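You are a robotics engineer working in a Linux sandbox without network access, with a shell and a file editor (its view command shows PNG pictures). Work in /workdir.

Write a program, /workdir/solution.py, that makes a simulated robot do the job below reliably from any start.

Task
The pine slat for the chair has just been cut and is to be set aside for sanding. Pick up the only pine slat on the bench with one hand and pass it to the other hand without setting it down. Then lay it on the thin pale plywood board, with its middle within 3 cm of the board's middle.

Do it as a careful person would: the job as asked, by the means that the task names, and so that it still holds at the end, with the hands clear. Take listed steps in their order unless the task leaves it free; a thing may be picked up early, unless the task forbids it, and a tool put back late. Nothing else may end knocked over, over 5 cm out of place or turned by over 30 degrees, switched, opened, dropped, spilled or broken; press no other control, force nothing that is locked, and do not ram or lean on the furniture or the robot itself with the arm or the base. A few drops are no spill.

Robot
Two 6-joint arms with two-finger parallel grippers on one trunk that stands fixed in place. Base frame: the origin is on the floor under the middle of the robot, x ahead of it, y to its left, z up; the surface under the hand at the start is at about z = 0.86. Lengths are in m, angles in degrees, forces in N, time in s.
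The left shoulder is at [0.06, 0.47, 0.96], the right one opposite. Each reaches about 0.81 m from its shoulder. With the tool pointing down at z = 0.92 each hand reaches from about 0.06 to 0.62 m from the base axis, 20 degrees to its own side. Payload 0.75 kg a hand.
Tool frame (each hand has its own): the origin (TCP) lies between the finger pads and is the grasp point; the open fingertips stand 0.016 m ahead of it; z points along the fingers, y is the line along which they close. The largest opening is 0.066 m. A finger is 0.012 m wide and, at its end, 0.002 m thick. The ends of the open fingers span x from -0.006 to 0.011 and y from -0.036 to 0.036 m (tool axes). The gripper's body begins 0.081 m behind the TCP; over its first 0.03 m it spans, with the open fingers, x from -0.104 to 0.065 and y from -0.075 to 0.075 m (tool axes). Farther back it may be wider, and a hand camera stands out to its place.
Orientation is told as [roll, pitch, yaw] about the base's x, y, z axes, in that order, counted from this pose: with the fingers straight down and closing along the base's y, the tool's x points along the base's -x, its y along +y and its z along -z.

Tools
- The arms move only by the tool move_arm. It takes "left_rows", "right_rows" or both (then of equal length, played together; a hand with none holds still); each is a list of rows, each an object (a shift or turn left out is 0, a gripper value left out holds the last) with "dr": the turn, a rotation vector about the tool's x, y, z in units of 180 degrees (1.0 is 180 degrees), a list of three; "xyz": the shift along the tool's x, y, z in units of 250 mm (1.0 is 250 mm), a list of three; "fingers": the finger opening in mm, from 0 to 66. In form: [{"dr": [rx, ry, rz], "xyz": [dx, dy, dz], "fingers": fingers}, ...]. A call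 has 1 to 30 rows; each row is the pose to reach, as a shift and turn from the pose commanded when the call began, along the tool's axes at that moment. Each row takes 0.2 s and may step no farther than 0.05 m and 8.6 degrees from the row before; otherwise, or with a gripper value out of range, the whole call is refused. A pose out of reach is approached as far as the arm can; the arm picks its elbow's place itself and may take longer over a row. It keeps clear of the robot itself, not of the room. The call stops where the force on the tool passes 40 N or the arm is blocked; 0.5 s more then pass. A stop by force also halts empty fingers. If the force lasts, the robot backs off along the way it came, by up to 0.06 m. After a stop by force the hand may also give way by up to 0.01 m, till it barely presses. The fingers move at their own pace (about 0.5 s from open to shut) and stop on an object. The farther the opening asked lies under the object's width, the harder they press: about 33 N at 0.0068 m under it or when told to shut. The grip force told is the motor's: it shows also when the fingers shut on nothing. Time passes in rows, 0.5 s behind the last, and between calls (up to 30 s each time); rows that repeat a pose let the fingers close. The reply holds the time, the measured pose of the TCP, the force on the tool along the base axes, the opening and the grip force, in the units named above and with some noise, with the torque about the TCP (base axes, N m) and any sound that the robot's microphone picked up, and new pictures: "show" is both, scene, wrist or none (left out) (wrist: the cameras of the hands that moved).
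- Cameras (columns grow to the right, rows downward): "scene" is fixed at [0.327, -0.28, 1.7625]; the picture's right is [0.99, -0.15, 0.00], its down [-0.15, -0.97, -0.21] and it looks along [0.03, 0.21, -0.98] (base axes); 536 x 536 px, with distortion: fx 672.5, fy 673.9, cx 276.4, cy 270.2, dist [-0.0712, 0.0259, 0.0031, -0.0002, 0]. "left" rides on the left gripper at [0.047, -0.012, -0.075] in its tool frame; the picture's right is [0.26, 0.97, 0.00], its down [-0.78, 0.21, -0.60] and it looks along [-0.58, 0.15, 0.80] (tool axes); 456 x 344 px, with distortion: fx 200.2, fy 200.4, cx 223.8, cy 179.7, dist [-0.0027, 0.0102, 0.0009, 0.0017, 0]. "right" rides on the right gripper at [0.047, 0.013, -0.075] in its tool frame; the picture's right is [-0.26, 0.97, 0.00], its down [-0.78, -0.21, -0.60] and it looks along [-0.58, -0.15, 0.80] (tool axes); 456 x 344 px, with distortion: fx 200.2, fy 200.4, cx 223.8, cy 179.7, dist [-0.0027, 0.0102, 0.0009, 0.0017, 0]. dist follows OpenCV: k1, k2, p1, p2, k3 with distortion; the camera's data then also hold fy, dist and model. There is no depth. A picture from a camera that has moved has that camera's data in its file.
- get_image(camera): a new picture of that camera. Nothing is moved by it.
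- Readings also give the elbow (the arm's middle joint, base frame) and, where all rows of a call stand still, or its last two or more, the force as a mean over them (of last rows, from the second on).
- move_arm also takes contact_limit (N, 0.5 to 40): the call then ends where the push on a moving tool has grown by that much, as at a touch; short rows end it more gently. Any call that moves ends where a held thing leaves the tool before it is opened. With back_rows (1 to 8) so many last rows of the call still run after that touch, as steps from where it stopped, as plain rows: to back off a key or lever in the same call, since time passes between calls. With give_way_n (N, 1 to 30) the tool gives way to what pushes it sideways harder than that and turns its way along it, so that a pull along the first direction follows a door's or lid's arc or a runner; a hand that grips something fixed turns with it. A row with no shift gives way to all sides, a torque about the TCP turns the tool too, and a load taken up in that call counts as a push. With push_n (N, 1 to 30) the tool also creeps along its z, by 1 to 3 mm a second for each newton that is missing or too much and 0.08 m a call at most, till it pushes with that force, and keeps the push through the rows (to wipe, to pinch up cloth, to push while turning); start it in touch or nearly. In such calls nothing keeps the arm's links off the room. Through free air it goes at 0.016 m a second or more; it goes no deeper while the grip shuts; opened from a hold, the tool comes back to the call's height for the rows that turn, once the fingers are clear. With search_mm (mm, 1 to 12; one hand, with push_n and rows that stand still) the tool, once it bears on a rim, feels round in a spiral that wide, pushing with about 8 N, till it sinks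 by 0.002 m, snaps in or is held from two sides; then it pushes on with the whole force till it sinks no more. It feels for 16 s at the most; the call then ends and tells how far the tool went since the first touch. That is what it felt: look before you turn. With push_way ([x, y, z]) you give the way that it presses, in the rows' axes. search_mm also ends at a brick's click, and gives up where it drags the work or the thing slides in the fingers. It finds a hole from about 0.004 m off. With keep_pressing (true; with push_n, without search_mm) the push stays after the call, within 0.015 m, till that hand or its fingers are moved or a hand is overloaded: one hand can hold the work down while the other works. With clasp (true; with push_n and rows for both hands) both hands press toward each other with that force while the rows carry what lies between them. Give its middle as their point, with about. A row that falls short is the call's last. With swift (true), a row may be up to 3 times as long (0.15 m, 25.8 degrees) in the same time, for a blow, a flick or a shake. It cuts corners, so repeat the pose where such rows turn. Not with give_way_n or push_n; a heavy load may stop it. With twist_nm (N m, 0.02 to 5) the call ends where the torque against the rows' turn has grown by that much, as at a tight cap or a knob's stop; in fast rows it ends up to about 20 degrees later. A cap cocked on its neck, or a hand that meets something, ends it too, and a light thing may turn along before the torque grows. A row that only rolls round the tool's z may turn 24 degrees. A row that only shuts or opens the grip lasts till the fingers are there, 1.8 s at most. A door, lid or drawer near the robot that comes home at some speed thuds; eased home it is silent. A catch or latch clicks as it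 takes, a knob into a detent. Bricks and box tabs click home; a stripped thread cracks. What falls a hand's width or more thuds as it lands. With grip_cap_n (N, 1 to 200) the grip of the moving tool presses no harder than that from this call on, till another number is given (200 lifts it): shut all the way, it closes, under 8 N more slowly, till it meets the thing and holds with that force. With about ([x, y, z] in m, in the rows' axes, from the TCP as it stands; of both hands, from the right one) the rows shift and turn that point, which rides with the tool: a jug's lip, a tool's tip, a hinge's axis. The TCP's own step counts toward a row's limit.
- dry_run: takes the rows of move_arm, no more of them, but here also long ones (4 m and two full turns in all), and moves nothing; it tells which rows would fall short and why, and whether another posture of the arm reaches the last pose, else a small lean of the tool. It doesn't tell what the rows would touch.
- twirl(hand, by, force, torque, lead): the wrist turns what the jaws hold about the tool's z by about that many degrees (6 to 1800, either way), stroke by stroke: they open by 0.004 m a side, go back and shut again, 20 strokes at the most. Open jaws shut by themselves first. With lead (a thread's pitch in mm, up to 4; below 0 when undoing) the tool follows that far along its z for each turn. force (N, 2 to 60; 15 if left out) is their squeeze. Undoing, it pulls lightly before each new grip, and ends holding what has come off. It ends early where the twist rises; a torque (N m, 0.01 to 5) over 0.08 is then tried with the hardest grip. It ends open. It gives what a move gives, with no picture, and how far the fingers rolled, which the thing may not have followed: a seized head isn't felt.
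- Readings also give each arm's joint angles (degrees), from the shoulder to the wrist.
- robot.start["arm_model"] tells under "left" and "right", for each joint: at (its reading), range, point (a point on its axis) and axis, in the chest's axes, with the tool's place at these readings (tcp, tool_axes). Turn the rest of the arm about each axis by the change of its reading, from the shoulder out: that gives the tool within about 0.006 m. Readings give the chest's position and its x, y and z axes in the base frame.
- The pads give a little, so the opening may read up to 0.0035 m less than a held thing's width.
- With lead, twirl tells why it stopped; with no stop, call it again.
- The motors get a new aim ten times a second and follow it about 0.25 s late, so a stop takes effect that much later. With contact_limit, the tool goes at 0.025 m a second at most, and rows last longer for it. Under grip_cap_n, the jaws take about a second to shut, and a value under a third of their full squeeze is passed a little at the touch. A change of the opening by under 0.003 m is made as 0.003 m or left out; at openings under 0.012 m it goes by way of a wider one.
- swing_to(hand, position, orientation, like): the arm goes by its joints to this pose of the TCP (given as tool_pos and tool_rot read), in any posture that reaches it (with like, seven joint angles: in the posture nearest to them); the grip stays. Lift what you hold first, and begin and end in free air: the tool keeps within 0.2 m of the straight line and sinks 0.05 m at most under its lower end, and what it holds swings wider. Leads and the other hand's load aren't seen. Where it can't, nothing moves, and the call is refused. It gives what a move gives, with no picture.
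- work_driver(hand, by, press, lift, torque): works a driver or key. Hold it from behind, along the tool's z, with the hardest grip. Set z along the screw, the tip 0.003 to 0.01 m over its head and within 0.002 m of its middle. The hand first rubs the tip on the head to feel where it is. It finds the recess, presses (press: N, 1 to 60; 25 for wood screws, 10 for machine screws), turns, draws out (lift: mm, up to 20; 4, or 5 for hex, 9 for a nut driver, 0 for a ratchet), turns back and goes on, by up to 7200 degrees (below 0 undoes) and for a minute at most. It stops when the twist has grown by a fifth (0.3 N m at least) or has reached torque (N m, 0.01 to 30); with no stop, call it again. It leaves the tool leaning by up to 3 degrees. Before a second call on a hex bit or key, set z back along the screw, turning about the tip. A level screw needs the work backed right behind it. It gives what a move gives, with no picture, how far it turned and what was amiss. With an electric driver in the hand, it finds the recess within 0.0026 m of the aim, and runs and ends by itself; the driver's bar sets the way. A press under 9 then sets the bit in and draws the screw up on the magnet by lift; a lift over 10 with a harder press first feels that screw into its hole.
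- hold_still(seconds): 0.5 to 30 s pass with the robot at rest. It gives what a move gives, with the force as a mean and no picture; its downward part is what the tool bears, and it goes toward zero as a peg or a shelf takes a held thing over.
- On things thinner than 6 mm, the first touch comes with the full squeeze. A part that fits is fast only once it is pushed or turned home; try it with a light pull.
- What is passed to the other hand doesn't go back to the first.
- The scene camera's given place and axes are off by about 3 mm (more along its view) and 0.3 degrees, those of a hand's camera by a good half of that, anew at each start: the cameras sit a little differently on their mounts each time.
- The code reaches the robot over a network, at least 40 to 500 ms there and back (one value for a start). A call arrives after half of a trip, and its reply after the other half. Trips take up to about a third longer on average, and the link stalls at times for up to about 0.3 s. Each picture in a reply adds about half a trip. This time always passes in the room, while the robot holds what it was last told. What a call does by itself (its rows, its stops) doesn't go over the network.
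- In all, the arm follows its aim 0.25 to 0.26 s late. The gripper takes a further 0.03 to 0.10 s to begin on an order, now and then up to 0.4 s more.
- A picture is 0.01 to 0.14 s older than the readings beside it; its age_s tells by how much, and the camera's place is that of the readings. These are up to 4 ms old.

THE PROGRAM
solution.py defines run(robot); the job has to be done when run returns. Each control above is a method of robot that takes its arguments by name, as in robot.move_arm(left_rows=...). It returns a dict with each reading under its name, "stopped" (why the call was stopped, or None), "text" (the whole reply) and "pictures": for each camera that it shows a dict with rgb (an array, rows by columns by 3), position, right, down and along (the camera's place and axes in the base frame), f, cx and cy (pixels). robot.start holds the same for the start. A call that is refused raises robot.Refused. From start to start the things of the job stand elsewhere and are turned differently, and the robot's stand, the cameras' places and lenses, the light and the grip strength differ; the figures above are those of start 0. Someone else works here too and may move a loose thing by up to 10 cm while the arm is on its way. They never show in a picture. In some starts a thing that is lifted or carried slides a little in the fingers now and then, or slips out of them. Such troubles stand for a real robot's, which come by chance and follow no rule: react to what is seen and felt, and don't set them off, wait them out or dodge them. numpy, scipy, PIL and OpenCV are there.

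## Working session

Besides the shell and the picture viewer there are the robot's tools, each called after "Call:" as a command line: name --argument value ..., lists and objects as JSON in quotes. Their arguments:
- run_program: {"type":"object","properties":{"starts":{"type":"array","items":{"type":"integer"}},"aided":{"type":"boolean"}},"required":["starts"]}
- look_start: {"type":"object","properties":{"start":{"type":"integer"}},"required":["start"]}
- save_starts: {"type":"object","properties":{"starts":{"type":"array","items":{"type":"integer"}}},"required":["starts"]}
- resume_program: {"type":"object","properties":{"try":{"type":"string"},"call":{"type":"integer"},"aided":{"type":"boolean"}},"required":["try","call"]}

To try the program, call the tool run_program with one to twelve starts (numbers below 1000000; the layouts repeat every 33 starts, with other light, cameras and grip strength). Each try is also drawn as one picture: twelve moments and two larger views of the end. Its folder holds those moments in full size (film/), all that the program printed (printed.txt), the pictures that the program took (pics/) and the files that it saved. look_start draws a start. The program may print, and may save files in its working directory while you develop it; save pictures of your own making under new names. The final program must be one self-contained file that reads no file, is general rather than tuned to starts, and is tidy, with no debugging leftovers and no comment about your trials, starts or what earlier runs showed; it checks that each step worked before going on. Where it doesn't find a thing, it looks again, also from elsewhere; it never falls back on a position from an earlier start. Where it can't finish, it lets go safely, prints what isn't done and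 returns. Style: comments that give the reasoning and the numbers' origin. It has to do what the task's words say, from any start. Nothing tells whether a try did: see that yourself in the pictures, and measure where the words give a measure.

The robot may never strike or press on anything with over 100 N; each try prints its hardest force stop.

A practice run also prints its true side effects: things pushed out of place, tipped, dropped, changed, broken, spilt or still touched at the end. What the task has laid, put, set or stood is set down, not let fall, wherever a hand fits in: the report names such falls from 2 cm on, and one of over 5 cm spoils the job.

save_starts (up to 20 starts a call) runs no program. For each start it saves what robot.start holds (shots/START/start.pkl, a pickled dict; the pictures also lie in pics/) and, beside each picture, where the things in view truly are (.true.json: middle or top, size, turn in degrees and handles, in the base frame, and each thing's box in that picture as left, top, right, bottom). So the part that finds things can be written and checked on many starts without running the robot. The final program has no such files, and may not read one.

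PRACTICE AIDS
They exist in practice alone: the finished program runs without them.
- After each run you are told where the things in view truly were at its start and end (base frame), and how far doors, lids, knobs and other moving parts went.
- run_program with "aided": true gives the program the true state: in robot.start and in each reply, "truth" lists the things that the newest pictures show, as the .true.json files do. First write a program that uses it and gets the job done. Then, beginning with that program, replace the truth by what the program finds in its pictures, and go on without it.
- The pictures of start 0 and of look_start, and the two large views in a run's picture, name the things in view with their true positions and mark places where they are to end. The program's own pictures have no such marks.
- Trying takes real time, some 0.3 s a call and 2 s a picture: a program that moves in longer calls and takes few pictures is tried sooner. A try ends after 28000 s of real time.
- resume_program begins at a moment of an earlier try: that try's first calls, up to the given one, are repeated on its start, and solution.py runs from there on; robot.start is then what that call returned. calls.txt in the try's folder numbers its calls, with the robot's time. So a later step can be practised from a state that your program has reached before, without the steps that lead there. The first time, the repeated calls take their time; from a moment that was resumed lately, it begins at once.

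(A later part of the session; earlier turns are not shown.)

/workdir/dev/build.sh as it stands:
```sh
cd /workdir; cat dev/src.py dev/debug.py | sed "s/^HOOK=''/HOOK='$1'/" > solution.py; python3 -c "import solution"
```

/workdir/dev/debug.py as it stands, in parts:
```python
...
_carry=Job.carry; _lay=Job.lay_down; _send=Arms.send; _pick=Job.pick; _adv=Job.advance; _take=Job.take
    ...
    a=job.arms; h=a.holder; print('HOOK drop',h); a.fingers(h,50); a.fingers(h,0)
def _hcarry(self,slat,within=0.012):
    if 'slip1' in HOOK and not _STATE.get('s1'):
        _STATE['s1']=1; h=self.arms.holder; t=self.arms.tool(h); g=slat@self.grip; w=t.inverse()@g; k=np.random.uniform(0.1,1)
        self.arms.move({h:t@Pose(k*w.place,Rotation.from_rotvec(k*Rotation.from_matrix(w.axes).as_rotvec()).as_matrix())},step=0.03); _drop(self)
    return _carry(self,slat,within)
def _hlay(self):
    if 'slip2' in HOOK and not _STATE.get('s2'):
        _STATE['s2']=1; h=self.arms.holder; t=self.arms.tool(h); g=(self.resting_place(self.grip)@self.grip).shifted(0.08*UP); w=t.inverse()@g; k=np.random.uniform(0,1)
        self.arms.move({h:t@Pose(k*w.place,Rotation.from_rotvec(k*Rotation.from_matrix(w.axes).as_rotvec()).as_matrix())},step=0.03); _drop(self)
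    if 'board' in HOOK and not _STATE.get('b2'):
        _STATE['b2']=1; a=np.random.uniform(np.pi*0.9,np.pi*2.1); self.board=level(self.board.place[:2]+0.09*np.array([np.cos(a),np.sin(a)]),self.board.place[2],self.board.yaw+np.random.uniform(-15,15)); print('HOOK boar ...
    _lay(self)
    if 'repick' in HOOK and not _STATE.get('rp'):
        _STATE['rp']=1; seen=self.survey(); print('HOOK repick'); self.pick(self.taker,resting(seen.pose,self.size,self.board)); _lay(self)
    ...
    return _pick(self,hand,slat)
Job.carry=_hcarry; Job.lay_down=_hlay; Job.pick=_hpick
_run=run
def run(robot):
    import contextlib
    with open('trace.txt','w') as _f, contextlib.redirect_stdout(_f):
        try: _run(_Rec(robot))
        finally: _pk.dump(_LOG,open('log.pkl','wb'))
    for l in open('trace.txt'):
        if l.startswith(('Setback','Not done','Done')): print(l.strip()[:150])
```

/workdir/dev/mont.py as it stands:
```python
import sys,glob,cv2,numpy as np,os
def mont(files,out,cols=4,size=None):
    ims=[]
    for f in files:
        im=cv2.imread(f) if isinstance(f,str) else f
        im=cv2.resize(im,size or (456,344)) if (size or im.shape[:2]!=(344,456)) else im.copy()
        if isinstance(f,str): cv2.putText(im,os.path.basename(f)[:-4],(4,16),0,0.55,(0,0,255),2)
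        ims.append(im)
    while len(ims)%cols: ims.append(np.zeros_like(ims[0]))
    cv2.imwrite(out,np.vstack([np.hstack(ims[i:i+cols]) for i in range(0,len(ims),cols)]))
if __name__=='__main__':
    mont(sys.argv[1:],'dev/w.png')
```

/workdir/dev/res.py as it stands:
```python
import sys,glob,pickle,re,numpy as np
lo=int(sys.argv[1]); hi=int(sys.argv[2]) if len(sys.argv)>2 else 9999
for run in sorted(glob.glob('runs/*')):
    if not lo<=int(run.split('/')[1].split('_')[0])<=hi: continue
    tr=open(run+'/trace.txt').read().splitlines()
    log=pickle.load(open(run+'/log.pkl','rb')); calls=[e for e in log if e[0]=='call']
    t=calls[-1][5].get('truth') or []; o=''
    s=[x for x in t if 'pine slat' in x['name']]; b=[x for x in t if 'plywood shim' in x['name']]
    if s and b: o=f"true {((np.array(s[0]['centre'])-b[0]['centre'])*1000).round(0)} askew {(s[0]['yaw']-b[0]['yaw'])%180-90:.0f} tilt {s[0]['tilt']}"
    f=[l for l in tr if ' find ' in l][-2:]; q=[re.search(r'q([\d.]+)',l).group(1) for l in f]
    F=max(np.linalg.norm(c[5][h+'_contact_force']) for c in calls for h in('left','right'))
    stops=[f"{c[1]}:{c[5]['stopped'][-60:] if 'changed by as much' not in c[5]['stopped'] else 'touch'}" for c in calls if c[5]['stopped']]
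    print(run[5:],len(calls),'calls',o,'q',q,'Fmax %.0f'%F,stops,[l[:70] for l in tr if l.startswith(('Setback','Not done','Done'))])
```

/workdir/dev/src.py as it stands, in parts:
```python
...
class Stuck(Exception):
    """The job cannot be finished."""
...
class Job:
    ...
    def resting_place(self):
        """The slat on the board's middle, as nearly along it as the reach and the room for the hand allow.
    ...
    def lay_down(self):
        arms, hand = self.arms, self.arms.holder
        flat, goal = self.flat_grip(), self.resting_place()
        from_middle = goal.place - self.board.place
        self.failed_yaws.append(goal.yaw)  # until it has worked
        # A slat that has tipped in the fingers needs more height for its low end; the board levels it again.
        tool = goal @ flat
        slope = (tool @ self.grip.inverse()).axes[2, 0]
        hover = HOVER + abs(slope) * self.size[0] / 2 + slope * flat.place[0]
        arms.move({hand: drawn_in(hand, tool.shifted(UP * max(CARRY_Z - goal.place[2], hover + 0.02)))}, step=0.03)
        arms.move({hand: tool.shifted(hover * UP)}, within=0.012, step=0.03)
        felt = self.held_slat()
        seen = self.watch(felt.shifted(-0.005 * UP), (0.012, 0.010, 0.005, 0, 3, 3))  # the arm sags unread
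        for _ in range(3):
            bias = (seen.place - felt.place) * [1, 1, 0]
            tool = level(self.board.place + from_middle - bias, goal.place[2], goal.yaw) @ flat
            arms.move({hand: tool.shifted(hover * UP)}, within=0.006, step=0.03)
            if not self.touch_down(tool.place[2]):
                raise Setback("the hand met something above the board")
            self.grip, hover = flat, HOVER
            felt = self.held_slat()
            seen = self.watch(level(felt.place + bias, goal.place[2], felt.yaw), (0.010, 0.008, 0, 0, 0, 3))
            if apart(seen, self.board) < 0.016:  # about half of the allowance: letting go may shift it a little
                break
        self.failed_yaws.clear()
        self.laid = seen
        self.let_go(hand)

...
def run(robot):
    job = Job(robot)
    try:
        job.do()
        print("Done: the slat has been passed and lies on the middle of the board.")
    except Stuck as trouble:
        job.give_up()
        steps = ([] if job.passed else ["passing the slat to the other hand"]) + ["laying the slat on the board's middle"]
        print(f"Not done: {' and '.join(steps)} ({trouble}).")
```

```bash
cd /workdir && python3 - <<'EOF'
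import re
s=open('dev/src.py').read()
s=s.replace('''        steps = ([] if job.passed else ["passing the slat to the other hand"]) + ["laying the slat on the board's middle"]
        print(f"Not done: {' and '.join(steps)} ({trouble}).")''','''        passing = "" if job.passed else "passing the slat to the other hand and "
        print(f"Not done: {passing}laying the slat on the middle of the board ({trouble}).")''')
open('dev/src.py','w').write(s)
d=open('dev/debug.py').read()
d=d.replace("def _hcarry(self,slat,within=0.012):\n","def _hcarry(self,slat):\n    if 'giveup1' in HOOK: _carry(self,slat); raise Stuck('test')\n").replace("_carry(self,slat,within)","_carry(self,slat)").replace("self.resting_place(self.grip)","self.resting_place()")
d=d.replace("def _hlay(self):\n","""def _hlay(self):
    if 'giveup2' in HOOK: raise Stuck('test')
""")
d=d.replace("Job.carry=_hcarry;","""_spot=Job.spot_board
def _hspot(self,view,known):
    if 'blind' in HOOK and self.passed and _STATE.get('bl',0)<2:
        _STATE['bl']=_STATE.get('bl',0)+1; print('HOOK blind'); return False
    return _spot(self,view,known)
Job.spot_board=_hspot
Job.carry=_hcarry;""")
# hooks chosen per start by a random draw from a list separated by |
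d=d.replace("_run=run\n","""if '|' in HOOK:
    HOOK=HOOK.split('|')[int.from_bytes(__import__('os').urandom(2),'big')%len(HOOK.split('|'))]
_run=run
""")
d=d.replace("    for l in open('trace.txt'):","    print('hook',HOOK)\n    for l in open('trace.txt'):")
open('dev/debug.py','w').write(d)
EOF
sh dev/build.sh "slat repick"; grep -n "^HOOK" solution.py
```

```text
912:HOOK='slat repick'
```

Call:
run_program --starts '[73,25,98,126,122,119]' --aided true

```text
start 73: the program ran to its end; ended at 334 s after 120 calls; force stops 0; side effects: none; picture: runs/019_start73/film.png
truly, at the start (base frame, m): rough cut pine slat middle [0.461, -0.144, 0.87], turned -22.0 degrees; plywood shim middle [0.465, 0.037, 0.864], turned -98.0 degrees; spare clamp pad middle [0.475, 0.188, 0.974], turned -65.0 degrees; white pail middle [0.58, 0.228, 0.903], turned -90.0 degrees; steel lacing needle middle [0.579, -0.618, 0.863], turned 90.0 degrees; filler tub lid middle [0.582, 0.365, 0.972], turned -60.0 degrees; wood filler tub middle [0.582, 0.365, 0.917], turned -60.0 degrees; lacing cord middle [0.701, -0.712, 0.863]; grey shop rag middle [0.698, 0.034, 0.874], its own corners [[0.624, 0.096, 0.88], [0.677, 0.035, 0.861], [0.735, -0.052, 0.861], [0.774, 0.068, 0.872]], 40% lying open; pine offcut middle [0.665, -0.9, 0.87], turned -70.0 degrees; rubbing alcohol bottle middle [0.56, 0.475, 0.939], turned -55.0 degrees; bar clamp middle [0.687, 0.371, 1.029], turned 39.0 degrees; bar clamp jaw middle [0.679, 0.365, 0.934], slid to -0.0006 (shut -0.016, open 0.227); bar clamp middle [0.707, 0.347, 1.027], turned 35.0 degrees; bar clamp jaw middle [0.698, 0.341, 0.928], slid to -0.0006 (shut -0.01, open 0.23)
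truly, at the end (base frame, m): rough cut pine slat middle [0.464, 0.044, 0.879], turned 179.0 degrees; plywood shim middle [0.463, 0.05, 0.864], turned -101.0 degrees; spare clamp pad middle [0.475, 0.188, 0.974], turned -65.0 degrees; white pail middle [0.58, 0.228, 0.903], turned -90.0 degrees; toolbox lid middle [0.569, 0.7, 1.049], turned to -0.0 degrees (shut 0.0, open 105.0); bar clamp middle [0.687, 0.371, 1.029], turned 39.0 degrees; white spray bottle middle [0.686, 0.441, 0.994], turned -128.0 degrees; steel lacing needle middle [0.579, -0.618, 0.863], turned 90.0 degrees; bar clamp screw handle middle [0.713, 0.393, 0.983], turned to 0.0 degrees (shut -180.0, open 1440.0); bar clamp middle [0.707, 0.347, 1.027], turned 35.0 degrees
truly, parts that move: bar clamp jaw slides from -16 (shut) to 227 (open) mm: -0.6 at the start, -0.6 to -0.6 on the way, -0.6 at the end; bar clamp jaw slides from -10 (shut) to 230 (open) mm: -0.6 at the start, -0.6 to -0.6 on the way, -0.6 at the end; bar clamp screw handle turns from -180 (shut) to 1440 (open) degrees: 0 at the start, 0 to 0 on the way, 0 at the end; toolbox latch turns from 0 (shut) to 100 (open) degrees: 0 at the start, 0 to 0 on the way, 0 at the end; toolbox handle turns from 0 (shut) to 90 (open) degrees: -0 at the start, -0 to -0 on the way, -0 at the end; blue spray bottle trigger turns from 0 (shut) to 22 (open) degrees: -0 at the start, -0 to -0 on the way, -0 at the end; toolbox lid turns from 0 (shut) to 105 (open) degrees: -0 at the start, -0 to -0 on the way, -0 at the end
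hook slat repick
Setback: the right hand's camera does not show the slat where it should be
Done: the slat has been passed and lies on the middle of the board.

start 25: the program ran to its end; ended at 257 s after 87 calls; force stops 0; side effects: none; picture: runs/019_start25/film.png
truly, at the start (base frame, m): rough cut pine slat middle [0.47, -0.166, 0.87], turned -22.0 degrees; plywood shim middle [0.413, 0.015, 0.864], turned -93.0 degrees; spare clamp pad middle [0.525, 0.187, 0.974], turned -65.0 degrees; white pail middle [0.63, 0.228, 0.903], turned -90.0 degrees
truly, at the end (base frame, m): rough cut pine slat middle [0.416, 0.019, 0.879], turned -167.0 degrees; plywood shim middle [0.411, 0.022, 0.864], turned -94.0 degrees; alcohol bottle cap middle [0.61, 0.475, 1.014], turned -55.0 degrees; spare clamp pad middle [0.525, 0.187, 0.974], turned -65.0 degrees; filler tub lid middle [0.632, 0.365, 0.972], turned -60.0 degrees; rubbing alcohol bottle middle [0.61, 0.475, 0.939], turned -55.0 degrees; wood filler tub middle [0.632, 0.365, 0.917], turned -60.0 degrees; white pail middle [0.63, 0.228, 0.903], turned -90.0 degrees; toolbox lid middle [0.62, 0.7, 1.049], turned to -0.0 degrees (shut 0.0, open 105.0)
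truly, parts that move: toolbox latch turns from 0 (shut) to 100 (open) degrees: 0 at the start, 0 to 0 on the way, 0 at the end; toolbox handle turns from 0 (shut) to 90 (open) degrees: -0 at the start, -0 to -0 on the way, -0 at the end; toolbox lid turns from 0 (shut) to 105 (open) degrees: -0 at the start, -0 to -0 on the way, -0 at the end
hook slat repick
Setback: the right hand's camera does not show the slat where it should be
Done: the slat has been passed and lies on the middle of the board.

start 98: the program ran to its end; ended at 333 s after 125 calls; force stops 0; side effects: none; picture: runs/019_start98/film.png
truly, at the start (base frame, m): rough cut pine slat middle [0.579, -0.199, 0.87], turned -22.0 degrees; plywood shim middle [0.43, 0.032, 0.864], turned 100.0 degrees; spare clamp pad middle [0.525, 0.238, 0.974], turned -65.0 degrees; steel lacing needle middle [0.629, -0.568, 0.863], turned 90.0 degrees; white pail middle [0.63, 0.278, 0.903], turned -90.0 degrees; filler tub lid middle [0.632, 0.415, 0.972], turned -60.0 degrees; wood filler tub middle [0.632, 0.415, 0.917], turned -60.0 degrees; pine offcut middle [0.715, -0.85, 0.87], turned -70.0 degrees
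truly, at the end (base frame, m): rough cut pine slat middle [0.442, 0.046, 0.879], turned -162.0 degrees; plywood shim middle [0.424, 0.053, 0.864], turned 97.0 degrees; spare clamp pad middle [0.525, 0.238, 0.974], turned -65.0 degrees; alcohol bottle cap middle [0.61, 0.525, 1.014], turned -55.0 degrees; filler tub lid middle [0.632, 0.415, 0.972], turned -60.0 degrees; rubbing alcohol bottle middle [0.61, 0.525, 0.939], turned -55.0 degrees; wood filler tub middle [0.632, 0.415, 0.917], turned -60.0 degrees; toolbox latch middle [0.613, 0.643, 1.009], turned to 0.0 degrees (shut 0.0, open 100.0); white pail middle [0.63, 0.278, 0.903], turned -90.0 degrees; steel lacing needle middle [0.629, -0.568, 0.863], turned 90.0 degrees; toolbox handle middle [0.617, 0.708, 1.072], turned to -0.0 degrees (shut 0.0, open 90.0)
truly, parts that move: toolbox latch turns from 0 (shut) to 100 (open) degrees: 0 at the start, 0 to 0 on the way, 0 at the end; toolbox handle turns from 0 (shut) to 90 (open) degrees: -0 at the start, -0 to -0 on the way, -0 at the end
hook slat repick
Setback: the slat's near end is not where it was
Done: the slat has been passed and lies on the middle of the board.

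start 126: the program ran to its end; ended at 304 s after 100 calls; force stops 0; side effects: none; picture: runs/019_start126/film.png
truly, at the start (base frame, m): rough cut pine slat middle [0.455, -0.208, 0.87], turned -22.0 degrees; plywood shim middle [0.488, 0.017, 0.864], turned 82.0 degrees; spare clamp pad middle [0.525, 0.237, 0.974], turned -65.0 degrees; white pail middle [0.63, 0.278, 0.903], turned -90.0 degrees; filler tub lid middle [0.632, 0.415, 0.972], turned -60.0 degrees; pine offcut middle [0.715, -0.85, 0.87], turned -70.0 degrees; wood filler tub middle [0.632, 0.415, 0.917], turned -60.0 degrees; grey shop rag middle [0.748, 0.084, 0.874], its own corners [[0.674, 0.145, 0.88], [0.727, 0.085, 0.861], [0.785, -0.002, 0.861], [0.824, 0.118, 0.872]], 40% lying open; lacing cord middle [0.751, -0.662, 0.863]
truly, at the end (base frame, m): rough cut pine slat middle [0.49, 0.009, 0.879], turned -179.0 degrees; plywood shim middle [0.488, 0.02, 0.864], turned 82.0 degrees; spare clamp pad middle [0.525, 0.237, 0.974], turned -65.0 degrees; filler tub lid middle [0.632, 0.415, 0.972], turned -60.0 degrees; rubbing alcohol bottle middle [0.61, 0.525, 0.939], turned -55.0 degrees; wood filler tub middle [0.632, 0.415, 0.917], turned -60.0 degrees; white pail middle [0.63, 0.278, 0.903], turned -90.0 degrees
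truly, parts that move: toolbox latch turns from 0 (shut) to 100 (open) degrees: 0 at the start, 0 to 0 on the way, 0 at the end; toolbox handle turns from 0 (shut) to 90 (open) degrees: -0 at the start, -0 to -0 on the way, -0 at the end
hook slat repick
Setback: the slat's near end is not where it was
Done: the slat has been passed and lies on the middle of the board.

start 122: the program ran to its end; ended at 169 s after 81 calls; force stops 0; side effects: none; picture: runs/019_start122/film.png
truly, at the start (base frame, m): rough cut pine slat middle [0.559, -0.177, 0.87], turned -22.0 degrees; plywood shim middle [0.481, -0.012, 0.864], turned -93.0 degrees; spare clamp pad middle [0.575, 0.137, 0.974], turned -65.0 degrees; white pail middle [0.68, 0.178, 0.903], turned -90.0 degrees; steel lacing needle middle [0.679, -0.668, 0.863], turned 90.0 degrees; filler tub lid middle [0.682, 0.315, 0.972], turned -60.0 degrees; wood filler tub middle [0.682, 0.315, 0.917], turned -60.0 degrees
truly, at the end (base frame, m): rough cut pine slat middle [0.485, -0.012, 0.879], turned -180.0 degrees; plywood shim middle [0.48, -0.003, 0.864], turned -94.0 degrees; spare clamp pad middle [0.575, 0.137, 0.974], turned -65.0 degrees; filler tub lid middle [0.682, 0.315, 0.972], turned -60.0 degrees
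truly, parts that move: toolbox latch turns from 0 (shut) to 100 (open) degrees: 0 at the start, 0 to 0 on the way, 0 at the end; toolbox handle turns from 0 (shut) to 90 (open) degrees: -0 at the start, -0 to -0 on the way, -0 at the end
hook slat repick
Done: the slat has been passed and lies on the middle of the board.

start 119: the program ran to its end; ended at 197 s after 92 calls; force stops 0; side effects: none; picture: runs/019_start119/film.png
truly, at the start (base frame, m): rough cut pine slat middle [0.596, -0.264, 0.87], turned -22.0 degrees; plywood shim middle [0.504, 0.062, 0.864], turned -90.0 degrees; spare clamp pad middle [0.525, 0.188, 0.974], turned -65.0 degrees; white pail middle [0.63, 0.228, 0.903], turned -90.0 degrees; steel lacing needle middle [0.629, -0.618, 0.863], turned 90.0 degrees; filler tub lid middle [0.632, 0.365, 0.972], turned -60.0 degrees; wood filler tub middle [0.632, 0.365, 0.917], turned -60.0 degrees; rubbing alcohol bottle middle [0.61, 0.475, 0.939], turned -55.0 degrees; bar clamp middle [0.737, 0.371, 1.029], turned 39.0 degrees; bar clamp jaw middle [0.729, 0.365, 0.934], slid to -0.0006 (shut -0.016, open 0.227); lacing cord middle [0.751, -0.712, 0.863]; bar clamp middle [0.757, 0.347, 1.027], turned 35.0 degrees; bar clamp jaw middle [0.748, 0.341, 0.928], slid to -0.0006 (shut -0.01, open 0.23); pine offcut middle [0.715, -0.9, 0.87], turned -70.0 degrees; bar clamp screw handle middle [0.763, 0.393, 0.983], turned to 0.0 degrees (shut -180.0, open 1440.0)
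truly, at the end (base frame, m): rough cut pine slat middle [0.51, 0.057, 0.879], turned -168.0 degrees; plywood shim middle [0.503, 0.063, 0.864], turned -90.0 degrees; spare clamp pad middle [0.525, 0.188, 0.974], turned -65.0 degrees; filler tub lid middle [0.632, 0.365, 0.972], turned -60.0 degrees; rubbing alcohol bottle middle [0.61, 0.475, 0.939], turned -55.0 degrees; wood filler tub middle [0.632, 0.365, 0.917], turned -60.0 degrees; white pail middle [0.63, 0.228, 0.903], turned -90.0 degrees; toolbox lid middle [0.619, 0.7, 1.049], turned to -0.0 degrees (shut 0.0, open 105.0)
truly, parts that move: bar clamp jaw slides from -16 (shut) to 227 (open) mm: -0.6 at the start, -0.6 to -0.6 on the way, -0.6 at the end; bar clamp jaw slides from -10 (shut) to 230 (open) mm: -0.6 at the start, -0.6 to -0.6 on the way, -0.6 at the end; bar clamp screw handle turns from -180 (shut) to 1440 (open) degrees: 0 at the start, 0 to 0 on the way, 0 at the end; toolbox latch turns from 0 (shut) to 100 (open) degrees: 0 at the start, 0 to 0 on the way, 0 at the end; toolbox handle turns from 0 (shut) to 90 (open) degrees: -0 at the start, -0 to -0 on the way, -0 at the end; toolbox lid turns from 0 (shut) to 105 (open) degrees: -0 at the start, -0 to -0 on the way, -0 at the end
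hook slat repick
Setback: the slat's near end is not where it was
Done: the slat has been passed and lies on the middle of the board.
```

```bash
cd /workdir && python3 dev/res.py 19; sh dev/build.sh "slip1 slip2"
```

```text
019_start119 92 calls true [ 7. -6. 15.] askew 12 tilt 0 q ['0.68', '0.63'] Fmax 28 [] ["Setback: the slat's near end is not where it was", 'Done: the slat has been passed and lies on the middle of the board.']
019_start122 81 calls true [ 5. -9. 15.] askew 4 tilt 0 q ['0.66', '0.80'] Fmax 33 [] ['Done: the slat has been passed and lies on the middle of the board.']
019_start126 100 calls true [  2. -11.  15.] askew 9 tilt 0 q ['0.58', '0.51'] Fmax 30 [] ["Setback: the slat's near end is not where it was", 'Done: the slat has been passed and lies on the middle of the board.']
019_start25 87 calls true [ 5. -3. 15.] askew 17 tilt 0 q ['0.51', '0.69'] Fmax 29 [] ["Setback: the right hand's camera does not show the slat where it shoul", 'Done: the slat has been passed and lies on the middle of the board.']
019_start73 120 calls true [ 1. -6. 15.] askew 10 tilt 0 q ['0.69', '0.46'] Fmax 25 [] ["Setback: the right hand's camera does not show the slat where it shoul", 'Done: the slat has been passed and lies on the middle of the board.']
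019_start98 125 calls true [18. -7. 15.] askew 11 tilt 0 q ['0.65', '0.56'] Fmax 31 [] ["Setback: the slat's near end is not where it was", 'Done: the slat has been passed and lies on the middle of the board.']
```

Call:
run_program --starts '[128,129,130,131,132,133,73,98]' --aided true

```text
start 128: the program ran to its end; ended at 426 s after 133 calls; force stops 0; side effects: held slat was dropped, not set down; rough cut pine slat was let fall 8 cm into its place; picture: runs/020_start128/film.png
truly, at the start (base frame, m): rough cut pine slat middle [0.515, -0.163, 0.87], turned -22.0 degrees; plywood shim middle [0.499, 0.014, 0.864], turned 88.0 degrees; spare clamp pad middle [0.525, 0.188, 0.974], turned -65.0 degrees; steel lacing needle middle [0.629, -0.618, 0.863], turned 90.0 degrees; white pail middle [0.63, 0.228, 0.903], turned -90.0 degrees; filler tub lid middle [0.632, 0.365, 0.972], turned -60.0 degrees; wood filler tub middle [0.632, 0.365, 0.917], turned -60.0 degrees; lacing cord middle [0.751, -0.712, 0.863]; pine offcut middle [0.715, -0.9, 0.87], turned -70.0 degrees; grey shop rag middle [0.748, 0.034, 0.874], its own corners [[0.674, 0.096, 0.88], [0.727, 0.035, 0.861], [0.785, -0.052, 0.861], [0.824, 0.068, 0.872]], 40% lying open
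truly, at the end (base frame, m): rough cut pine slat middle [0.506, 0.016, 0.879], turned 175.0 degrees; plywood shim middle [0.499, 0.023, 0.864], turned 87.0 degrees; spare clamp pad middle [0.525, 0.188, 0.974], turned -65.0 degrees; white pail middle [0.63, 0.228, 0.903], turned -90.0 degrees
truly, parts that move: toolbox latch turns from 0 (shut) to 100 (open) degrees: 0 at the start, 0 to 0 on the way, 0 at the end; toolbox handle turns from 0 (shut) to 90 (open) degrees: -0 at the start, -0 to -0 on the way, -0 at the end; toolbox lid turns from 0 (shut) to 105 (open) degrees: -0 at the start, -0 to -0 on the way, -0 at the end; bar clamp jaw slides from -10 (shut) to 230 (open) mm: -0.6 at the start, -0.6 to -0.6 on the way, -0.6 at the end; blue spray bottle trigger turns from 0 (shut) to 22 (open) degrees: -0 at the start, -0 to -0 on the way, -0 at the end
hook slip1 slip2
Setback: the slat has slipped out of the fingers
Setback: the slat's near end is not where it was
Setback: the slat has slipped out of the fingers
Done: the slat has been passed and lies on the middle of the board.

start 129: the program ran to its end; ended at 187 s after 84 calls; force stops 0; side effects: held slat was dropped, not set down; rough cut pine slat was let fall 8 cm into its place; picture: runs/020_start129/film.png
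truly, at the start (base frame, m): rough cut pine slat middle [0.694, -0.2, 0.87], turned -22.0 degrees; plywood shim middle [0.438, 0.057, 0.864], turned 99.0 degrees; spare clamp pad middle [0.575, 0.188, 0.974], turned -65.0 degrees; steel lacing needle middle [0.679, -0.618, 0.863], turned 90.0 degrees; white pail middle [0.68, 0.228, 0.903], turned -90.0 degrees; filler tub lid middle [0.682, 0.365, 0.972], turned -60.0 degrees
truly, at the end (base frame, m): rough cut pine slat middle [0.42, 0.053, 0.879], turned -168.0 degrees; plywood shim middle [0.438, 0.057, 0.864], turned 99.0 degrees; spare clamp pad middle [0.575, 0.188, 0.974], turned -65.0 degrees; filler tub lid middle [0.682, 0.365, 0.972], turned -60.0 degrees; rubbing alcohol bottle middle [0.66, 0.475, 0.939], turned -55.0 degrees; wood filler tub middle [0.682, 0.365, 0.917], turned -60.0 degrees
truly, parts that move: toolbox latch turns from 0 (shut) to 100 (open) degrees: 0 at the start, 0 to 0 on the way, 0 at the end
hook slip1 slip2
Setback: the slat has slipped out of the fingers
Setback: the slat has slipped out of the fingers
Done: the slat has been passed and lies on the middle of the board.

start 130: the program ran to its end; ended at 293 s after 99 calls; force stops 0; side effects: none; picture: runs/020_start130/film.png
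truly, at the start (base frame, m): rough cut pine slat middle [0.459, -0.195, 0.87], turned -22.0 degrees; plywood shim middle [0.444, 0.038, 0.864], turned 81.0 degrees; spare clamp pad middle [0.475, 0.188, 0.974], turned -65.0 degrees; steel lacing needle middle [0.579, -0.618, 0.863], turned 90.0 degrees; pine offcut middle [0.665, -0.9, 0.87], turned -70.0 degrees; lacing cord middle [0.701, -0.712, 0.863]; white pail middle [0.58, 0.228, 0.903], turned -90.0 degrees; filler tub lid middle [0.582, 0.365, 0.972], turned -60.0 degrees; pine offcut middle [0.675, -0.97, 0.87], turned -125.0 degrees; wood filler tub middle [0.582, 0.365, 0.917], turned -60.0 degrees; alcohol bottle cap middle [0.56, 0.475, 1.014], turned -55.0 degrees; rubbing alcohol bottle middle [0.56, 0.475, 0.939], turned -55.0 degrees; brass lacing needle middle [0.666, -1.078, 0.863], turned 90.0 degrees; bar clamp middle [0.687, 0.371, 1.029], turned 39.0 degrees; bar clamp jaw middle [0.679, 0.365, 0.934], slid to -0.0006 (shut -0.016, open 0.227); bar clamp middle [0.707, 0.347, 1.027], turned 35.0 degrees
truly, at the end (base frame, m): rough cut pine slat middle [0.449, 0.039, 0.879], turned 176.0 degrees; plywood shim middle [0.443, 0.039, 0.864], turned 81.0 degrees; alcohol bottle cap middle [0.56, 0.475, 1.014], turned -55.0 degrees; spare clamp pad middle [0.475, 0.188, 0.974], turned -65.0 degrees; filler tub lid middle [0.582, 0.365, 0.972], turned -60.0 degrees; rubbing alcohol bottle middle [0.56, 0.475, 0.939], turned -55.0 degrees; wood filler tub middle [0.582, 0.365, 0.917], turned -60.0 degrees; white pail middle [0.58, 0.228, 0.903], turned -90.0 degrees; blue spray bottle trigger middle [0.675, 0.52, 1.056], turned to -0.0 degrees (shut 0.0, open 22.0); blue spray bottle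 middle [0.644, 0.513, 0.976], turned -166.0 degrees; toolbox lid middle [0.569, 0.7, 1.049], turned to -0.0 degrees (shut 0.0, open 105.0); bar clamp middle [0.687, 0.371, 1.029], turned 39.0 degrees; bar clamp jaw middle [0.679, 0.365, 0.934], slid to -0.0006 (shut -0.016, open 0.227); white spray bottle middle [0.686, 0.441, 0.994], turned -128.0 degrees; steel lacing needle middle [0.579, -0.618, 0.863], turned 90.0 degrees; bar clamp screw handle middle [0.713, 0.393, 0.983], turned to 0.0 degrees (shut -180.0, open 1440.0)
truly, parts that move: bar clamp jaw slides from -16 (shut) to 227 (open) mm: -0.6 at the start, -0.6 to -0.6 on the way, -0.6 at the end; blue spray bottle trigger turns from 0 (shut) to 22 (open) degrees: -0 at the start, -0 to -0 on the way, -0 at the end; toolbox lid turns from 0 (shut) to 105 (open) degrees: -0 at the start, -0 to -0 on the way, -0 at the end; bar clamp screw handle turns from -180 (shut) to 1440 (open) degrees: 0 at the start, 0 to 0 on the way, 0 at the end; toolbox latch turns from 0 (shut) to 100 (open) degrees: 0 at the start, 0 to 0 on the way, 0 at the end; toolbox handle turns from 0 (shut) to 90 (open) degrees: -0 at the start, -0 to -0 on the way, -0 at the end; bar clamp jaw slides from -10 (shut) to 230 (open) mm: -0.6 at the start, -0.6 to -0.6 on the way, -0.6 at the end; bar clamp screw handle turns from -180 (shut) to 1440 (open) degrees: 0 at the start, 0 to 0 on the way, 0 at the end
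hook slip1 slip2
Setback: the slat has slipped out of the fingers
Setback: the slat has slipped out of the fingers
Done: the slat has been passed and lies on the middle of the board.

start 131: the program ran to its end; ended at 284 s after 95 calls; force stops 0; side effects: none; picture: runs/020_start131/film.png
truly, at the start (base frame, m): rough cut pine slat middle [0.579, -0.199, 0.87], turned -22.0 degrees; plywood shim middle [0.43, 0.032, 0.864], turned 100.0 degrees; spare clamp pad middle [0.525, 0.237, 0.974], turned -65.0 degrees; pine offcut middle [0.715, -0.85, 0.87], turned -70.0 degrees; pine offcut middle [0.725, -0.92, 0.87], turned -125.0 degrees; white pail middle [0.63, 0.278, 0.903], turned -90.0 degrees; lacing cord middle [0.751, -0.662, 0.863]; filler tub lid middle [0.632, 0.415, 0.972], turned -60.0 degrees; brass lacing needle middle [0.715, -1.028, 0.863], turned 90.0 degrees; wood filler tub middle [0.632, 0.415, 0.917], turned -60.0 degrees
truly, at the end (base frame, m): rough cut pine slat middle [0.434, 0.021, 0.879], turned -168.0 degrees; plywood shim middle [0.431, 0.026, 0.864], turned 101.0 degrees; spare clamp pad middle [0.525, 0.237, 0.974], turned -65.0 degrees; alcohol bottle cap middle [0.61, 0.525, 1.014], turned -55.0 degrees; filler tub lid middle [0.632, 0.415, 0.972], turned -60.0 degrees; rubbing alcohol bottle middle [0.61, 0.525, 0.939], turned -55.0 degrees; wood filler tub middle [0.632, 0.415, 0.917], turned -60.0 degrees; white pail middle [0.63, 0.278, 0.903], turned -90.0 degrees
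truly, parts that move: toolbox latch turns from 0 (shut) to 100 (open) degrees: 0 at the start, 0 to 0 on the way, 0 at the end; toolbox handle turns from 0 (shut) to 90 (open) degrees: -0 at the start, -0 to -0 on the way, -0 at the end
hook slip1 slip2
Setback: the slat has slipped out of the fingers
Setback: the slat has slipped out of the fingers
Done: the slat has been passed and lies on the middle of the board.

start 132: the program ran to its end; ended at 208 s after 84 calls; force stops 0; side effects: none; picture: runs/020_start132/film.png
truly, at the start (base frame, m): rough cut pine slat middle [0.436, -0.231, 0.87], turned -22.0 degrees; plywood shim middle [0.411, -0.032, 0.864], turned 74.0 degrees; spare clamp pad middle [0.475, 0.138, 0.974], turned -65.0 degrees; white pail middle [0.58, 0.178, 0.903], turned -90.0 degrees; filler tub lid middle [0.582, 0.315, 0.972], turned -60.0 degrees; wood filler tub middle [0.582, 0.315, 0.917], turned -60.0 degrees; rubbing alcohol bottle middle [0.56, 0.425, 0.939], turned -55.0 degrees; bar clamp middle [0.687, 0.321, 1.029], turned 39.0 degrees; bar clamp jaw middle [0.679, 0.315, 0.934], slid to -0.0006 (shut -0.016, open 0.227); bar clamp middle [0.707, 0.297, 1.027], turned 35.0 degrees; bar clamp jaw middle [0.698, 0.291, 0.928], slid to -0.0006 (shut -0.01, open 0.23); grey shop rag middle [0.698, -0.016, 0.874], its own corners [[0.624, 0.046, 0.88], [0.677, -0.015, 0.861], [0.735, -0.102, 0.861], [0.774, 0.018, 0.872]], 40% lying open; bar clamp screw handle middle [0.713, 0.343, 0.983], turned to 0.0 degrees (shut -180.0, open 1440.0); white spray bottle middle [0.686, 0.391, 0.994], turned -128.0 degrees
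truly, at the end (base frame, m): rough cut pine slat middle [0.403, -0.026, 0.879], turned 168.0 degrees; plywood shim middle [0.411, -0.03, 0.864], turned 73.0 degrees; rubbing alcohol bottle middle [0.56, 0.425, 0.939], turned -55.0 degrees; filler tub lid middle [0.582, 0.315, 0.972], turned -60.0 degrees; spare clamp pad middle [0.475, 0.138, 0.974], turned -65.0 degrees; wood filler tub middle [0.582, 0.315, 0.917], turned -60.0 degrees; black toolbox middle [0.569, 0.65, 0.927], turned -4.0 degrees; white pail middle [0.58, 0.178, 0.903], turned -90.0 degrees; bar clamp middle [0.687, 0.321, 1.029], turned 39.0 degrees; bar clamp jaw middle [0.679, 0.315, 0.934], slid to -0.0006 (shut -0.016, open 0.227)
truly, parts that move: bar clamp jaw slides from -16 (shut) to 227 (open) mm: -0.6 at the start, -0.6 to -0.6 on the way, -0.6 at the end; bar clamp jaw slides from -10 (shut) to 230 (open) mm: -0.6 at the start, -0.6 to -0.6 on the way, -0.6 at the end; bar clamp screw handle turns from -180 (shut) to 1440 (open) degrees: 0 at the start, 0 to 0 on the way, 0 at the end; toolbox latch turns from 0 (shut) to 100 (open) degrees: 0 at the start, 0 to 0 on the way, 0 at the end; toolbox handle turns from 0 (shut) to 90 (open) degrees: -0 at the start, -0 to -0 on the way, -0 at the end; toolbox lid turns from 0 (shut) to 105 (open) degrees: -0 at the start, -0 to -0 on the way, -0 at the end; blue spray bottle trigger turns from 0 (shut) to 22 (open) degrees: -0 at the start, -0 to -0 on the way, -0 at the end
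hook slip1 slip2
Setback: the slat has slipped out of the fingers
Setback: the slat has slipped out of the fingers
Done: the slat has been passed and lies on the middle of the board.

start 133: the program ran to its end; ended at 282 s after 100 calls; force stops 0; side effects: none; picture: runs/020_start133/film.png
truly, at the start (base frame, m): rough cut pine slat middle [0.434, -0.173, 0.87], turned -22.0 degrees; plywood shim middle [0.463, 0.053, 0.864], turned 104.0 degrees; spare clamp pad middle [0.475, 0.237, 0.974], turned -65.0 degrees; white pail middle [0.58, 0.278, 0.903], turned -90.0 degrees; filler tub lid middle [0.582, 0.415, 0.972], turned -60.0 degrees; wood filler tub middle [0.582, 0.415, 0.917], turned -60.0 degrees; pine offcut middle [0.665, -0.85, 0.87], turned -70.0 degrees; rubbing alcohol bottle middle [0.56, 0.525, 0.939], turned -55.0 degrees; lacing cord middle [0.701, -0.662, 0.863]; bar clamp middle [0.687, 0.421, 1.029], turned 39.0 degrees; bar clamp jaw middle [0.679, 0.414, 0.934], slid to -0.0006 (shut -0.016, open 0.227); bar clamp middle [0.707, 0.397, 1.027], turned 35.0 degrees; bar clamp jaw middle [0.698, 0.391, 0.928], slid to -0.0006 (shut -0.01, open 0.23); pine offcut middle [0.675, -0.92, 0.87], turned -125.0 degrees; bar clamp screw handle middle [0.713, 0.442, 0.983], turned to 0.0 degrees (shut -180.0, open 1440.0); grey shop rag middle [0.698, 0.084, 0.874], its own corners [[0.624, 0.145, 0.88], [0.677, 0.085, 0.861], [0.735, -0.002, 0.861], [0.774, 0.118, 0.872]], 40% lying open
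truly, at the end (base frame, m): rough cut pine slat middle [0.463, 0.043, 0.879], turned -160.0 degrees; plywood shim middle [0.463, 0.053, 0.864], turned 104.0 degrees; spare clamp pad middle [0.475, 0.237, 0.974], turned -65.0 degrees; wood filler tub middle [0.582, 0.415, 0.917], turned -60.0 degrees; white pail middle [0.58, 0.278, 0.903], turned -90.0 degrees
truly, parts that move: bar clamp jaw slides from -16 (shut) to 227 (open) mm: -0.6 at the start, -0.6 to -0.6 on the way, -0.6 at the end; bar clamp jaw slides from -10 (shut) to 230 (open) mm: -0.6 at the start, -0.6 to -0.6 on the way, -0.6 at the end; bar clamp screw handle turns from -180 (shut) to 1440 (open) degrees: 0 at the start, 0 to 0 on the way, 0 at the end; bar clamp screw handle turns from -180 (shut) to 1440 (open) degrees: 0 at the start, 0 to 0 on the way, 0 at the end; bar clamp screw handle turns from -180 (shut) to 1440 (open) degrees: 0 at the start, 0 to 0 on the way, 0 at the end; toolbox latch turns from 0 (shut) to 100 (open) degrees: 0 at the start, 0 to 0 on the way, 0 at the end; toolbox lid turns from 0 (shut) to 105 (open) degrees: -0 at the start, -0 to -0 on the way, -0 at the end; toolbox handle turns from 0 (shut) to 90 (open) degrees: -0 at the start, -0 to -0 on the way, -0 at the end
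hook slip1 slip2
Setback: the slat has slipped out of the fingers
Setback: the slat's near end is not where it was
Setback: the slat has slipped out of the fingers
Done: the slat has been passed and lies on the middle of the board.

start 73: the program ran to its end; ended at 214 s after 38 calls; force stops 0; side effects: held slat was dropped, not set down; rough cut pine slat was let fall 10 cm into its place; picture: runs/020_start73/film.png
truly, at the start (base frame, m): rough cut pine slat middle [0.461, -0.144, 0.87], turned -22.0 degrees; plywood shim middle [0.465, 0.037, 0.864], turned -98.0 degrees; spare clamp pad middle [0.475, 0.188, 0.974], turned -65.0 degrees; white pail middle [0.58, 0.228, 0.903], turned -90.0 degrees; steel lacing needle middle [0.579, -0.618, 0.863], turned 90.0 degrees; filler tub lid middle [0.582, 0.365, 0.972], turned -60.0 degrees; wood filler tub middle [0.582, 0.365, 0.917], turned -60.0 degrees; lacing cord middle [0.701, -0.712, 0.863]; grey shop rag middle [0.698, 0.034, 0.874], its own corners [[0.624, 0.096, 0.88], [0.677, 0.035, 0.861], [0.735, -0.052, 0.861], [0.774, 0.068, 0.872]], 40% lying open; pine offcut middle [0.665, -0.9, 0.87], turned -70.0 degrees; rubbing alcohol bottle middle [0.56, 0.475, 0.939], turned -55.0 degrees; bar clamp middle [0.687, 0.371, 1.029], turned 39.0 degrees; bar clamp jaw middle [0.679, 0.365, 0.934], slid to -0.0006 (shut -0.016, open 0.227); bar clamp middle [0.707, 0.347, 1.027], turned 35.0 degrees; bar clamp jaw middle [0.698, 0.341, 0.928], slid to -0.0006 (shut -0.01, open 0.23)
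truly, at the end (base frame, m): rough cut pine slat middle [0.461, -0.095, 0.876], turned 44.0 degrees; plywood shim middle [0.465, 0.037, 0.864], turned -98.0 degrees; spare clamp pad middle [0.475, 0.188, 0.974], turned -65.0 degrees; filler tub lid middle [0.582, 0.365, 0.972], turned -60.0 degrees; rubbing alcohol bottle middle [0.56, 0.475, 0.939], turned -55.0 degrees; wood filler tub middle [0.582, 0.365, 0.917], turned -60.0 degrees; white pail middle [0.58, 0.228, 0.903], turned -90.0 degrees; blue spray bottle middle [0.644, 0.513, 0.976], turned -166.0 degrees; bar clamp middle [0.687, 0.371, 1.029], turned 39.0 degrees; bar clamp jaw middle [0.679, 0.365, 0.934], slid to -0.0006 (shut -0.016, open 0.227); steel lacing needle middle [0.579, -0.618, 0.863], turned 90.0 degrees; white spray bottle middle [0.686, 0.441, 0.994], turned -128.0 degrees; bar clamp screw handle middle [0.713, 0.393, 0.983], turned to 0.0 degrees (shut -180.0, open 1440.0); bar clamp middle [0.707, 0.347, 1.027], turned 35.0 degrees; black toolbox middle [0.569, 0.7, 0.927], turned -4.0 degrees; bar clamp jaw middle [0.698, 0.341, 0.928], slid to -0.0006 (shut -0.01, open 0.23)
truly, parts that move: bar clamp jaw slides from -16 (shut) to 227 (open) mm: -0.6 at the start, -0.6 to -0.6 on the way, -0.6 at the end; bar clamp jaw slides from -10 (shut) to 230 (open) mm: -0.6 at the start, -0.6 to -0.6 on the way, -0.6 at the end; bar clamp screw handle turns from -180 (shut) to 1440 (open) degrees: 0 at the start, 0 to 0 on the way, 0 at the end; toolbox latch turns from 0 (shut) to 100 (open) degrees: 0 at the start, 0 to 0 on the way, 0 at the end; toolbox handle turns from 0 (shut) to 90 (open) degrees: -0 at the start, -0 to -0 on the way, -0 at the end; blue spray bottle trigger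 turns from 0 (shut) to 22 (open) degrees: -0 at the start, -0 to -0 on the way, -0 at the end; toolbox lid turns from 0 (shut) to 105 (open) degrees: -0 at the start, -0 to -0 on the way, -0 at the end
hook slip1 slip2
Setback: the slat has slipped out of the fingers
Not done: passing the slat to the other hand and laying the slat on the middle of the board (the slat was not found).

start 98: the program ran to its end; ended at 363 s after 109 calls; force stops 0; side effects: held slat was dropped, not set down; rough cut pine slat was let fall 6 cm into its place; picture: runs/020_start98/film.png
truly, at the start (base frame, m): rough cut pine slat middle [0.579, -0.199, 0.87], turned -22.0 degrees; plywood shim middle [0.43, 0.032, 0.864], turned 100.0 degrees; spare clamp pad middle [0.525, 0.238, 0.974], turned -65.0 degrees; steel lacing needle middle [0.629, -0.568, 0.863], turned 90.0 degrees; white pail middle [0.63, 0.278, 0.903], turned -90.0 degrees; filler tub lid middle [0.632, 0.415, 0.972], turned -60.0 degrees; wood filler tub middle [0.632, 0.415, 0.917], turned -60.0 degrees; pine offcut middle [0.715, -0.85, 0.87], turned -70.0 degrees
truly, at the end (base frame, m): rough cut pine slat middle [0.429, 0.033, 0.879], turned -171.0 degrees; plywood shim middle [0.429, 0.032, 0.864], turned 100.0 degrees; spare clamp pad middle [0.525, 0.238, 0.974], turned -65.0 degrees; filler tub lid middle [0.632, 0.415, 0.972], turned -60.0 degrees; wood filler tub middle [0.632, 0.415, 0.917], turned -60.0 degrees; white pail middle [0.63, 0.278, 0.903], turned -90.0 degrees; steel lacing needle middle [0.629, -0.568, 0.863], turned 90.0 degrees
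truly, parts that move: toolbox latch turns from 0 (shut) to 100 (open) degrees: 0 at the start, 0 to 0 on the way, 0 at the end; toolbox handle turns from 0 (shut) to 90 (open) degrees: -0 at the start, -0 to -0 on the way, -0 at the end
hook slip1 slip2
Setback: the slat has slipped out of the fingers
Setback: the slat has slipped out of the fingers
Done: the slat has been passed and lies on the middle of the board.
```

```bash
cd /workdir && python3 dev/res.py 20; sed -n '/HOOK drop/,$p' runs/020_start73/trace.txt | cut -c1-200 | head -70; python3 dev/ov.py 020_start73:25,27,29,31,33,35,37 raw
```

```text
020_start128 133 calls true [ 7. -7. 15.] askew -2 tilt 0 q ['0.65', '0.70'] Fmax 30 [] ['Setback: the slat has slipped out of the fingers', "Setback: the slat's near end is not where it was", 'Setback: the slat has slipped out of the fingers', 'Done: the slat has been passed and lies on the middle of the board.']
020_start129 84 calls true [-18.  -4.  15.] askew 3 tilt 0 q ['0.69', '0.70'] Fmax 32 [] ['Setback: the slat has slipped out of the fingers', 'Setback: the slat has slipped out of the fingers', 'Done: the slat has been passed and lies on the middle of the board.']
020_start130 99 calls true [ 6.  0. 15.] askew 5 tilt 0 q ['0.69', '0.62'] Fmax 30 [] ['Setback: the slat has slipped out of the fingers', 'Setback: the slat has slipped out of the fingers', 'Done: the slat has been passed and lies on the middle of the board.']
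020_start131 95 calls true [ 3. -5. 15.] askew 1 tilt 0 q ['0.67', '0.80'] Fmax 29 [] ['Setback: the slat has slipped out of the fingers', 'Setback: the slat has slipped out of the fingers', 'Done: the slat has been passed and lies on the middle of the board.']
020_start132 84 calls true [-8.  4. 15.] askew 5 tilt 0 q ['0.71', '0.64'] Fmax 28 [] ['Setback: the slat has slipped out of the fingers', 'Setback: the slat has slipped out of the fingers', 'Done: the slat has been passed and lies on the middle of the board.']
020_start133 100 calls true [  0. -10.  15.] askew 6 tilt 0 q ['0.67', '0.75'] Fmax 31 [] ['Setback: the slat has slipped out of the fingers', "Setback: the slat's near end is not where it was", 'Setback: the slat has slipped out of the fingers', 'Done: the slat has been passed and lies on the middle of the board.']
020_start73 38 calls true [  -4. -132.   12.] askew 52 tilt 3 q ['0.38', '0.35'] Fmax 26 [] ['Setback: the slat has slipped out of the fingers', 'Not done: passing the slat to the other hand and laying the slat on th']
020_start98 109 calls true [ 0.  1. 15.] askew -1 tilt 0 q ['0.64', '0.59'] Fmax 28 [] ['Setback: the slat has slipped out of the fingers', 'Setback: the slat has slipped out of the fingers', 'Done: the slat has been passed and lies on the middle of the board.']
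HOOK drop right
 18 t59 fingers<_drop Rx4 [ 416.5 -123.5  994.1] [ -1.6 -37.9  69. ] F[-7.2 -3.8 -0.9] w50.3 g0 S[0.461, -0.095, 0.876] y44.0 t3
 19 t61 fingers<_drop Rx4 [ 416.8 -123.4  994.3] [ -1.8 -37.9  69.3] F[-6.4 -3.5 -1.2] w0.0 g17 S[0.461, -0.095, 0.876] y44.0 t3
 20 t63 carry<_hcarry Rx7 [ 421.  -127.5  975.7] [ -0.9 -35.1  91. ] F[-13.9  -7.4  -2.1] w0.0 g17 S[0.461, -0.095, 0.876] y44.0 t3
Setback: the slat has slipped out of the fingers
 21 t65 fingers<let_go Rx4 [ 421.3 -127.2  975.7] [ -0.9 -35.2  91.3] F[-10.   -6.4  -0.9] w65.9 g0 S[0.461, -0.095, 0.876] y44.0 t3
 22 t67 let_go<recover Rx6 [ 422.7 -148.  1031.6] [  0.9 -34.3  90.5] F[ 0.2  0.8 -8.9] w65.9 g0 S[0.461, -0.095, 0.876] y44.0 t3
 23 t69 rise<park Rx4 [ 423.5 -148.5 1060.9] [  0.8 -34.5  90.4] F[-0.2  0.  -7.9] w65.9 g0 S[0.461, -0.095, 0.876] y44.0 t3
 24 t73 park<recover Rx15 [ 288.9 -399.7 1108.3] [ 1.1 -0.9  0.4] F[11.4  3.1  6. ] w65.9 g0 S[0.461, -0.095, 0.876] y44.0 t3
 25 scene  S[0.461, -0.095, 0.876] y44.0 t3
 25    find scene [270. 140.   9.] q0.59 sides[74.1 56.3] ends[77.9 32.5] at[463.5  37.3 864.5] -9.8
 25    fit scene B spot_board<_hspot sides[74.3 59.3] ends[76.4 29. ] d[-0.9  0.3  0. ] ypr[-0.2  0.   0. ] at[463.9  38.5 864.5] -8.3
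 25    find scene [300.  38.  20.] q0.34 sides[36.7 39.6] ends[15.2 44. ] at[462.8 -96.7 870. ] 52.5
 25    find scene [300.  20.  38.] q0.39 sides[30.9 48.8] ends[25.4 60.8] at[ 467.3 -104.   879. ] 48.2
 26 t91 hand_views<survey Rx13 [ 408.5 -160.5 1101. ] [ -0.5 -31.5  79.6] F[-12.3  -8.5  -6.2] w65.9 g0 S[0.461, -0.095, 0.876] y44.0 t3
 27 handview  S[0.461, -0.095, 0.876] y44.0 t3
 27    find hand [270. 140.   9.] q0.65 sides[75.9 62. ] ends[77.1 45.7] at[472.1  41.  863.6] -6.4
 27    find hand [300.  38.  20.] q0.46 sides[44.7 67.1] ends[34. 33.] at[530.2 -23.3 879. ] 45.0
 27    find hand [300.  20.  38.] q0.48 sides[56.9 28.7] ends[86.8 50.4] at[461.2  69.2 888. ] -6.6
 28 t108 hand_views<survey Rx4 [ 427.  -190.9 1101.5] [ -0.2 -32.3  80.6] F[-2.4 -0.6  1.2] w65.9 g0 S[0.461, -0.095, 0.876] y44.0 t3
 29 handview  S[0.461, -0.095, 0.876] y44.0 t3
 29    find hand [270. 140.   9.] q0.60 sides[76.3 60.2] ends[76.5 30. ] at[473.2  38.9 861.7] -5.9
 29    find hand [300.  38.  20.] q0.42 sides[37.  73.5] ends[18.9 36.6] at[516.2 -32.8 879. ] 46.0
 29    find hand [300.  20.  38.] q0.37 sides[18.9 34.9] ends[77.7 79. ] at[510.3 -37.  888. ] 54.0
 30 t124 hand_views<survey Rx7 [ 462.7 -374.2 1098.1] [  0.6 -32.1  79.7] F[-14.8   1.3  -8.5] w65.9 g0 S[0.461, -0.095, 0.876] y44.0 t3
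 31 handview  S[0.461, -0.095, 0.876] y44.0 t3
 31    find hand [270. 140.   9.] q0.53 sides[64.9 51.3] ends[74.6 27. ] at[469.1  37.9 845.5] -6.7
 31    find hand [300.  38.  20.] q0.41 sides[23.2 65.7] ends[23.7 81. ] at[453.8 -92.5 870. ] 41.4
 31    find hand [300.  20.  38.] q0.44 sides[26.6 68. ] ends[29.9 74.6] at[455.6 -95.1 879. ] 44.8
 32 t142 hand_views<survey Rx9 [ 395.4  -75.5 1097.9] [ -0.2 -31.4  80. ] F[-11.4 -12.   -6.9] w65.9 g0 S[0.461, -0.095, 0.876] y44.0 t3
 33 handview  S[0.461, -0.095, 0.876] y44.0 t3
 33    find hand [270. 140.   9.] q0.62 sides[74.5 46.7] ends[75.7 62.1] at[474.2  46.2 867.6] -5.5
 33    find hand [300.  38.  20.] q0.30 sides[43.  10.7] ends[80.3 41.7] at[490.2  65.9 879. ] -15.5
 33    find hand [300.  20.  38.] q0.30 sides[30.3 23.9] ends[29.1 50.8] at[384.2  92.4 888. ] -50.2
 34 t166 hand_views<survey Rx13 [ 447.2 -528.9 1095.4] [  0.3 -33.   79.9] F[-13.4   7.9  -7.3] w65.9 g0 S[0.461, -0.095, 0.876] y44.0 t3
 35 handview  S[0.461, -0.095, 0.876] y44.0 t3
 35    find hand [270. 140.   9.] q0.52 sides[64.3 50.6] ends[70.9 24.9] at[466.4  39.6 840.3] -8.6
 35    find hand [300.  38.  20.] q0.11 sides[8.5 7.8] ends[ 0.  46.2] at[ 387.  -373.4  870. ] -81.6
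 35    find hand [300.  20.  38.] q0.12 sides[9.  4.5] ends[24.9 62.9] at[ 497.8 -294.7  879. ] -14.3
 36 t189 hand_views<survey Rx8 [ 558.2 -298.  1098.6] [  0.1 -31.7  79.7] F[-23.2  -3.6 -10.7] w65.9 g0 S[0.461, -0.095, 0.876] y44.0 t3
 37 handview  S[0.461, -0.095, 0.876] y44.0 t3
 37    find hand [270. 140.   9.] q0.60 sides[51.6 57.7] ends[75.5 68.7] at[469.   30.  851.7] -7.0
 37    find hand [300.  38.  20.] q0.38 sides[36.7 57.1] ends[30.  23.4] at[498.8 -30.8 870. ] 51.8
 37    find hand [300.  20.  38.] q0.35 sides[45.9 54.5] ends[30.  0.] at[499.8 -57.1 879. ] 47.6
 38 t214 park<recover Rx13 [ 295.  -398.4 1097.7] [ 0.  -0.1  0.3] F[11.9  2.5  5.4] w65.9 g0 S[0.461, -0.095, 0.876] y44.0 t3
Not done: passing the slat to the other hand and laying the slat on the middle of the board (the slat was not found).
```

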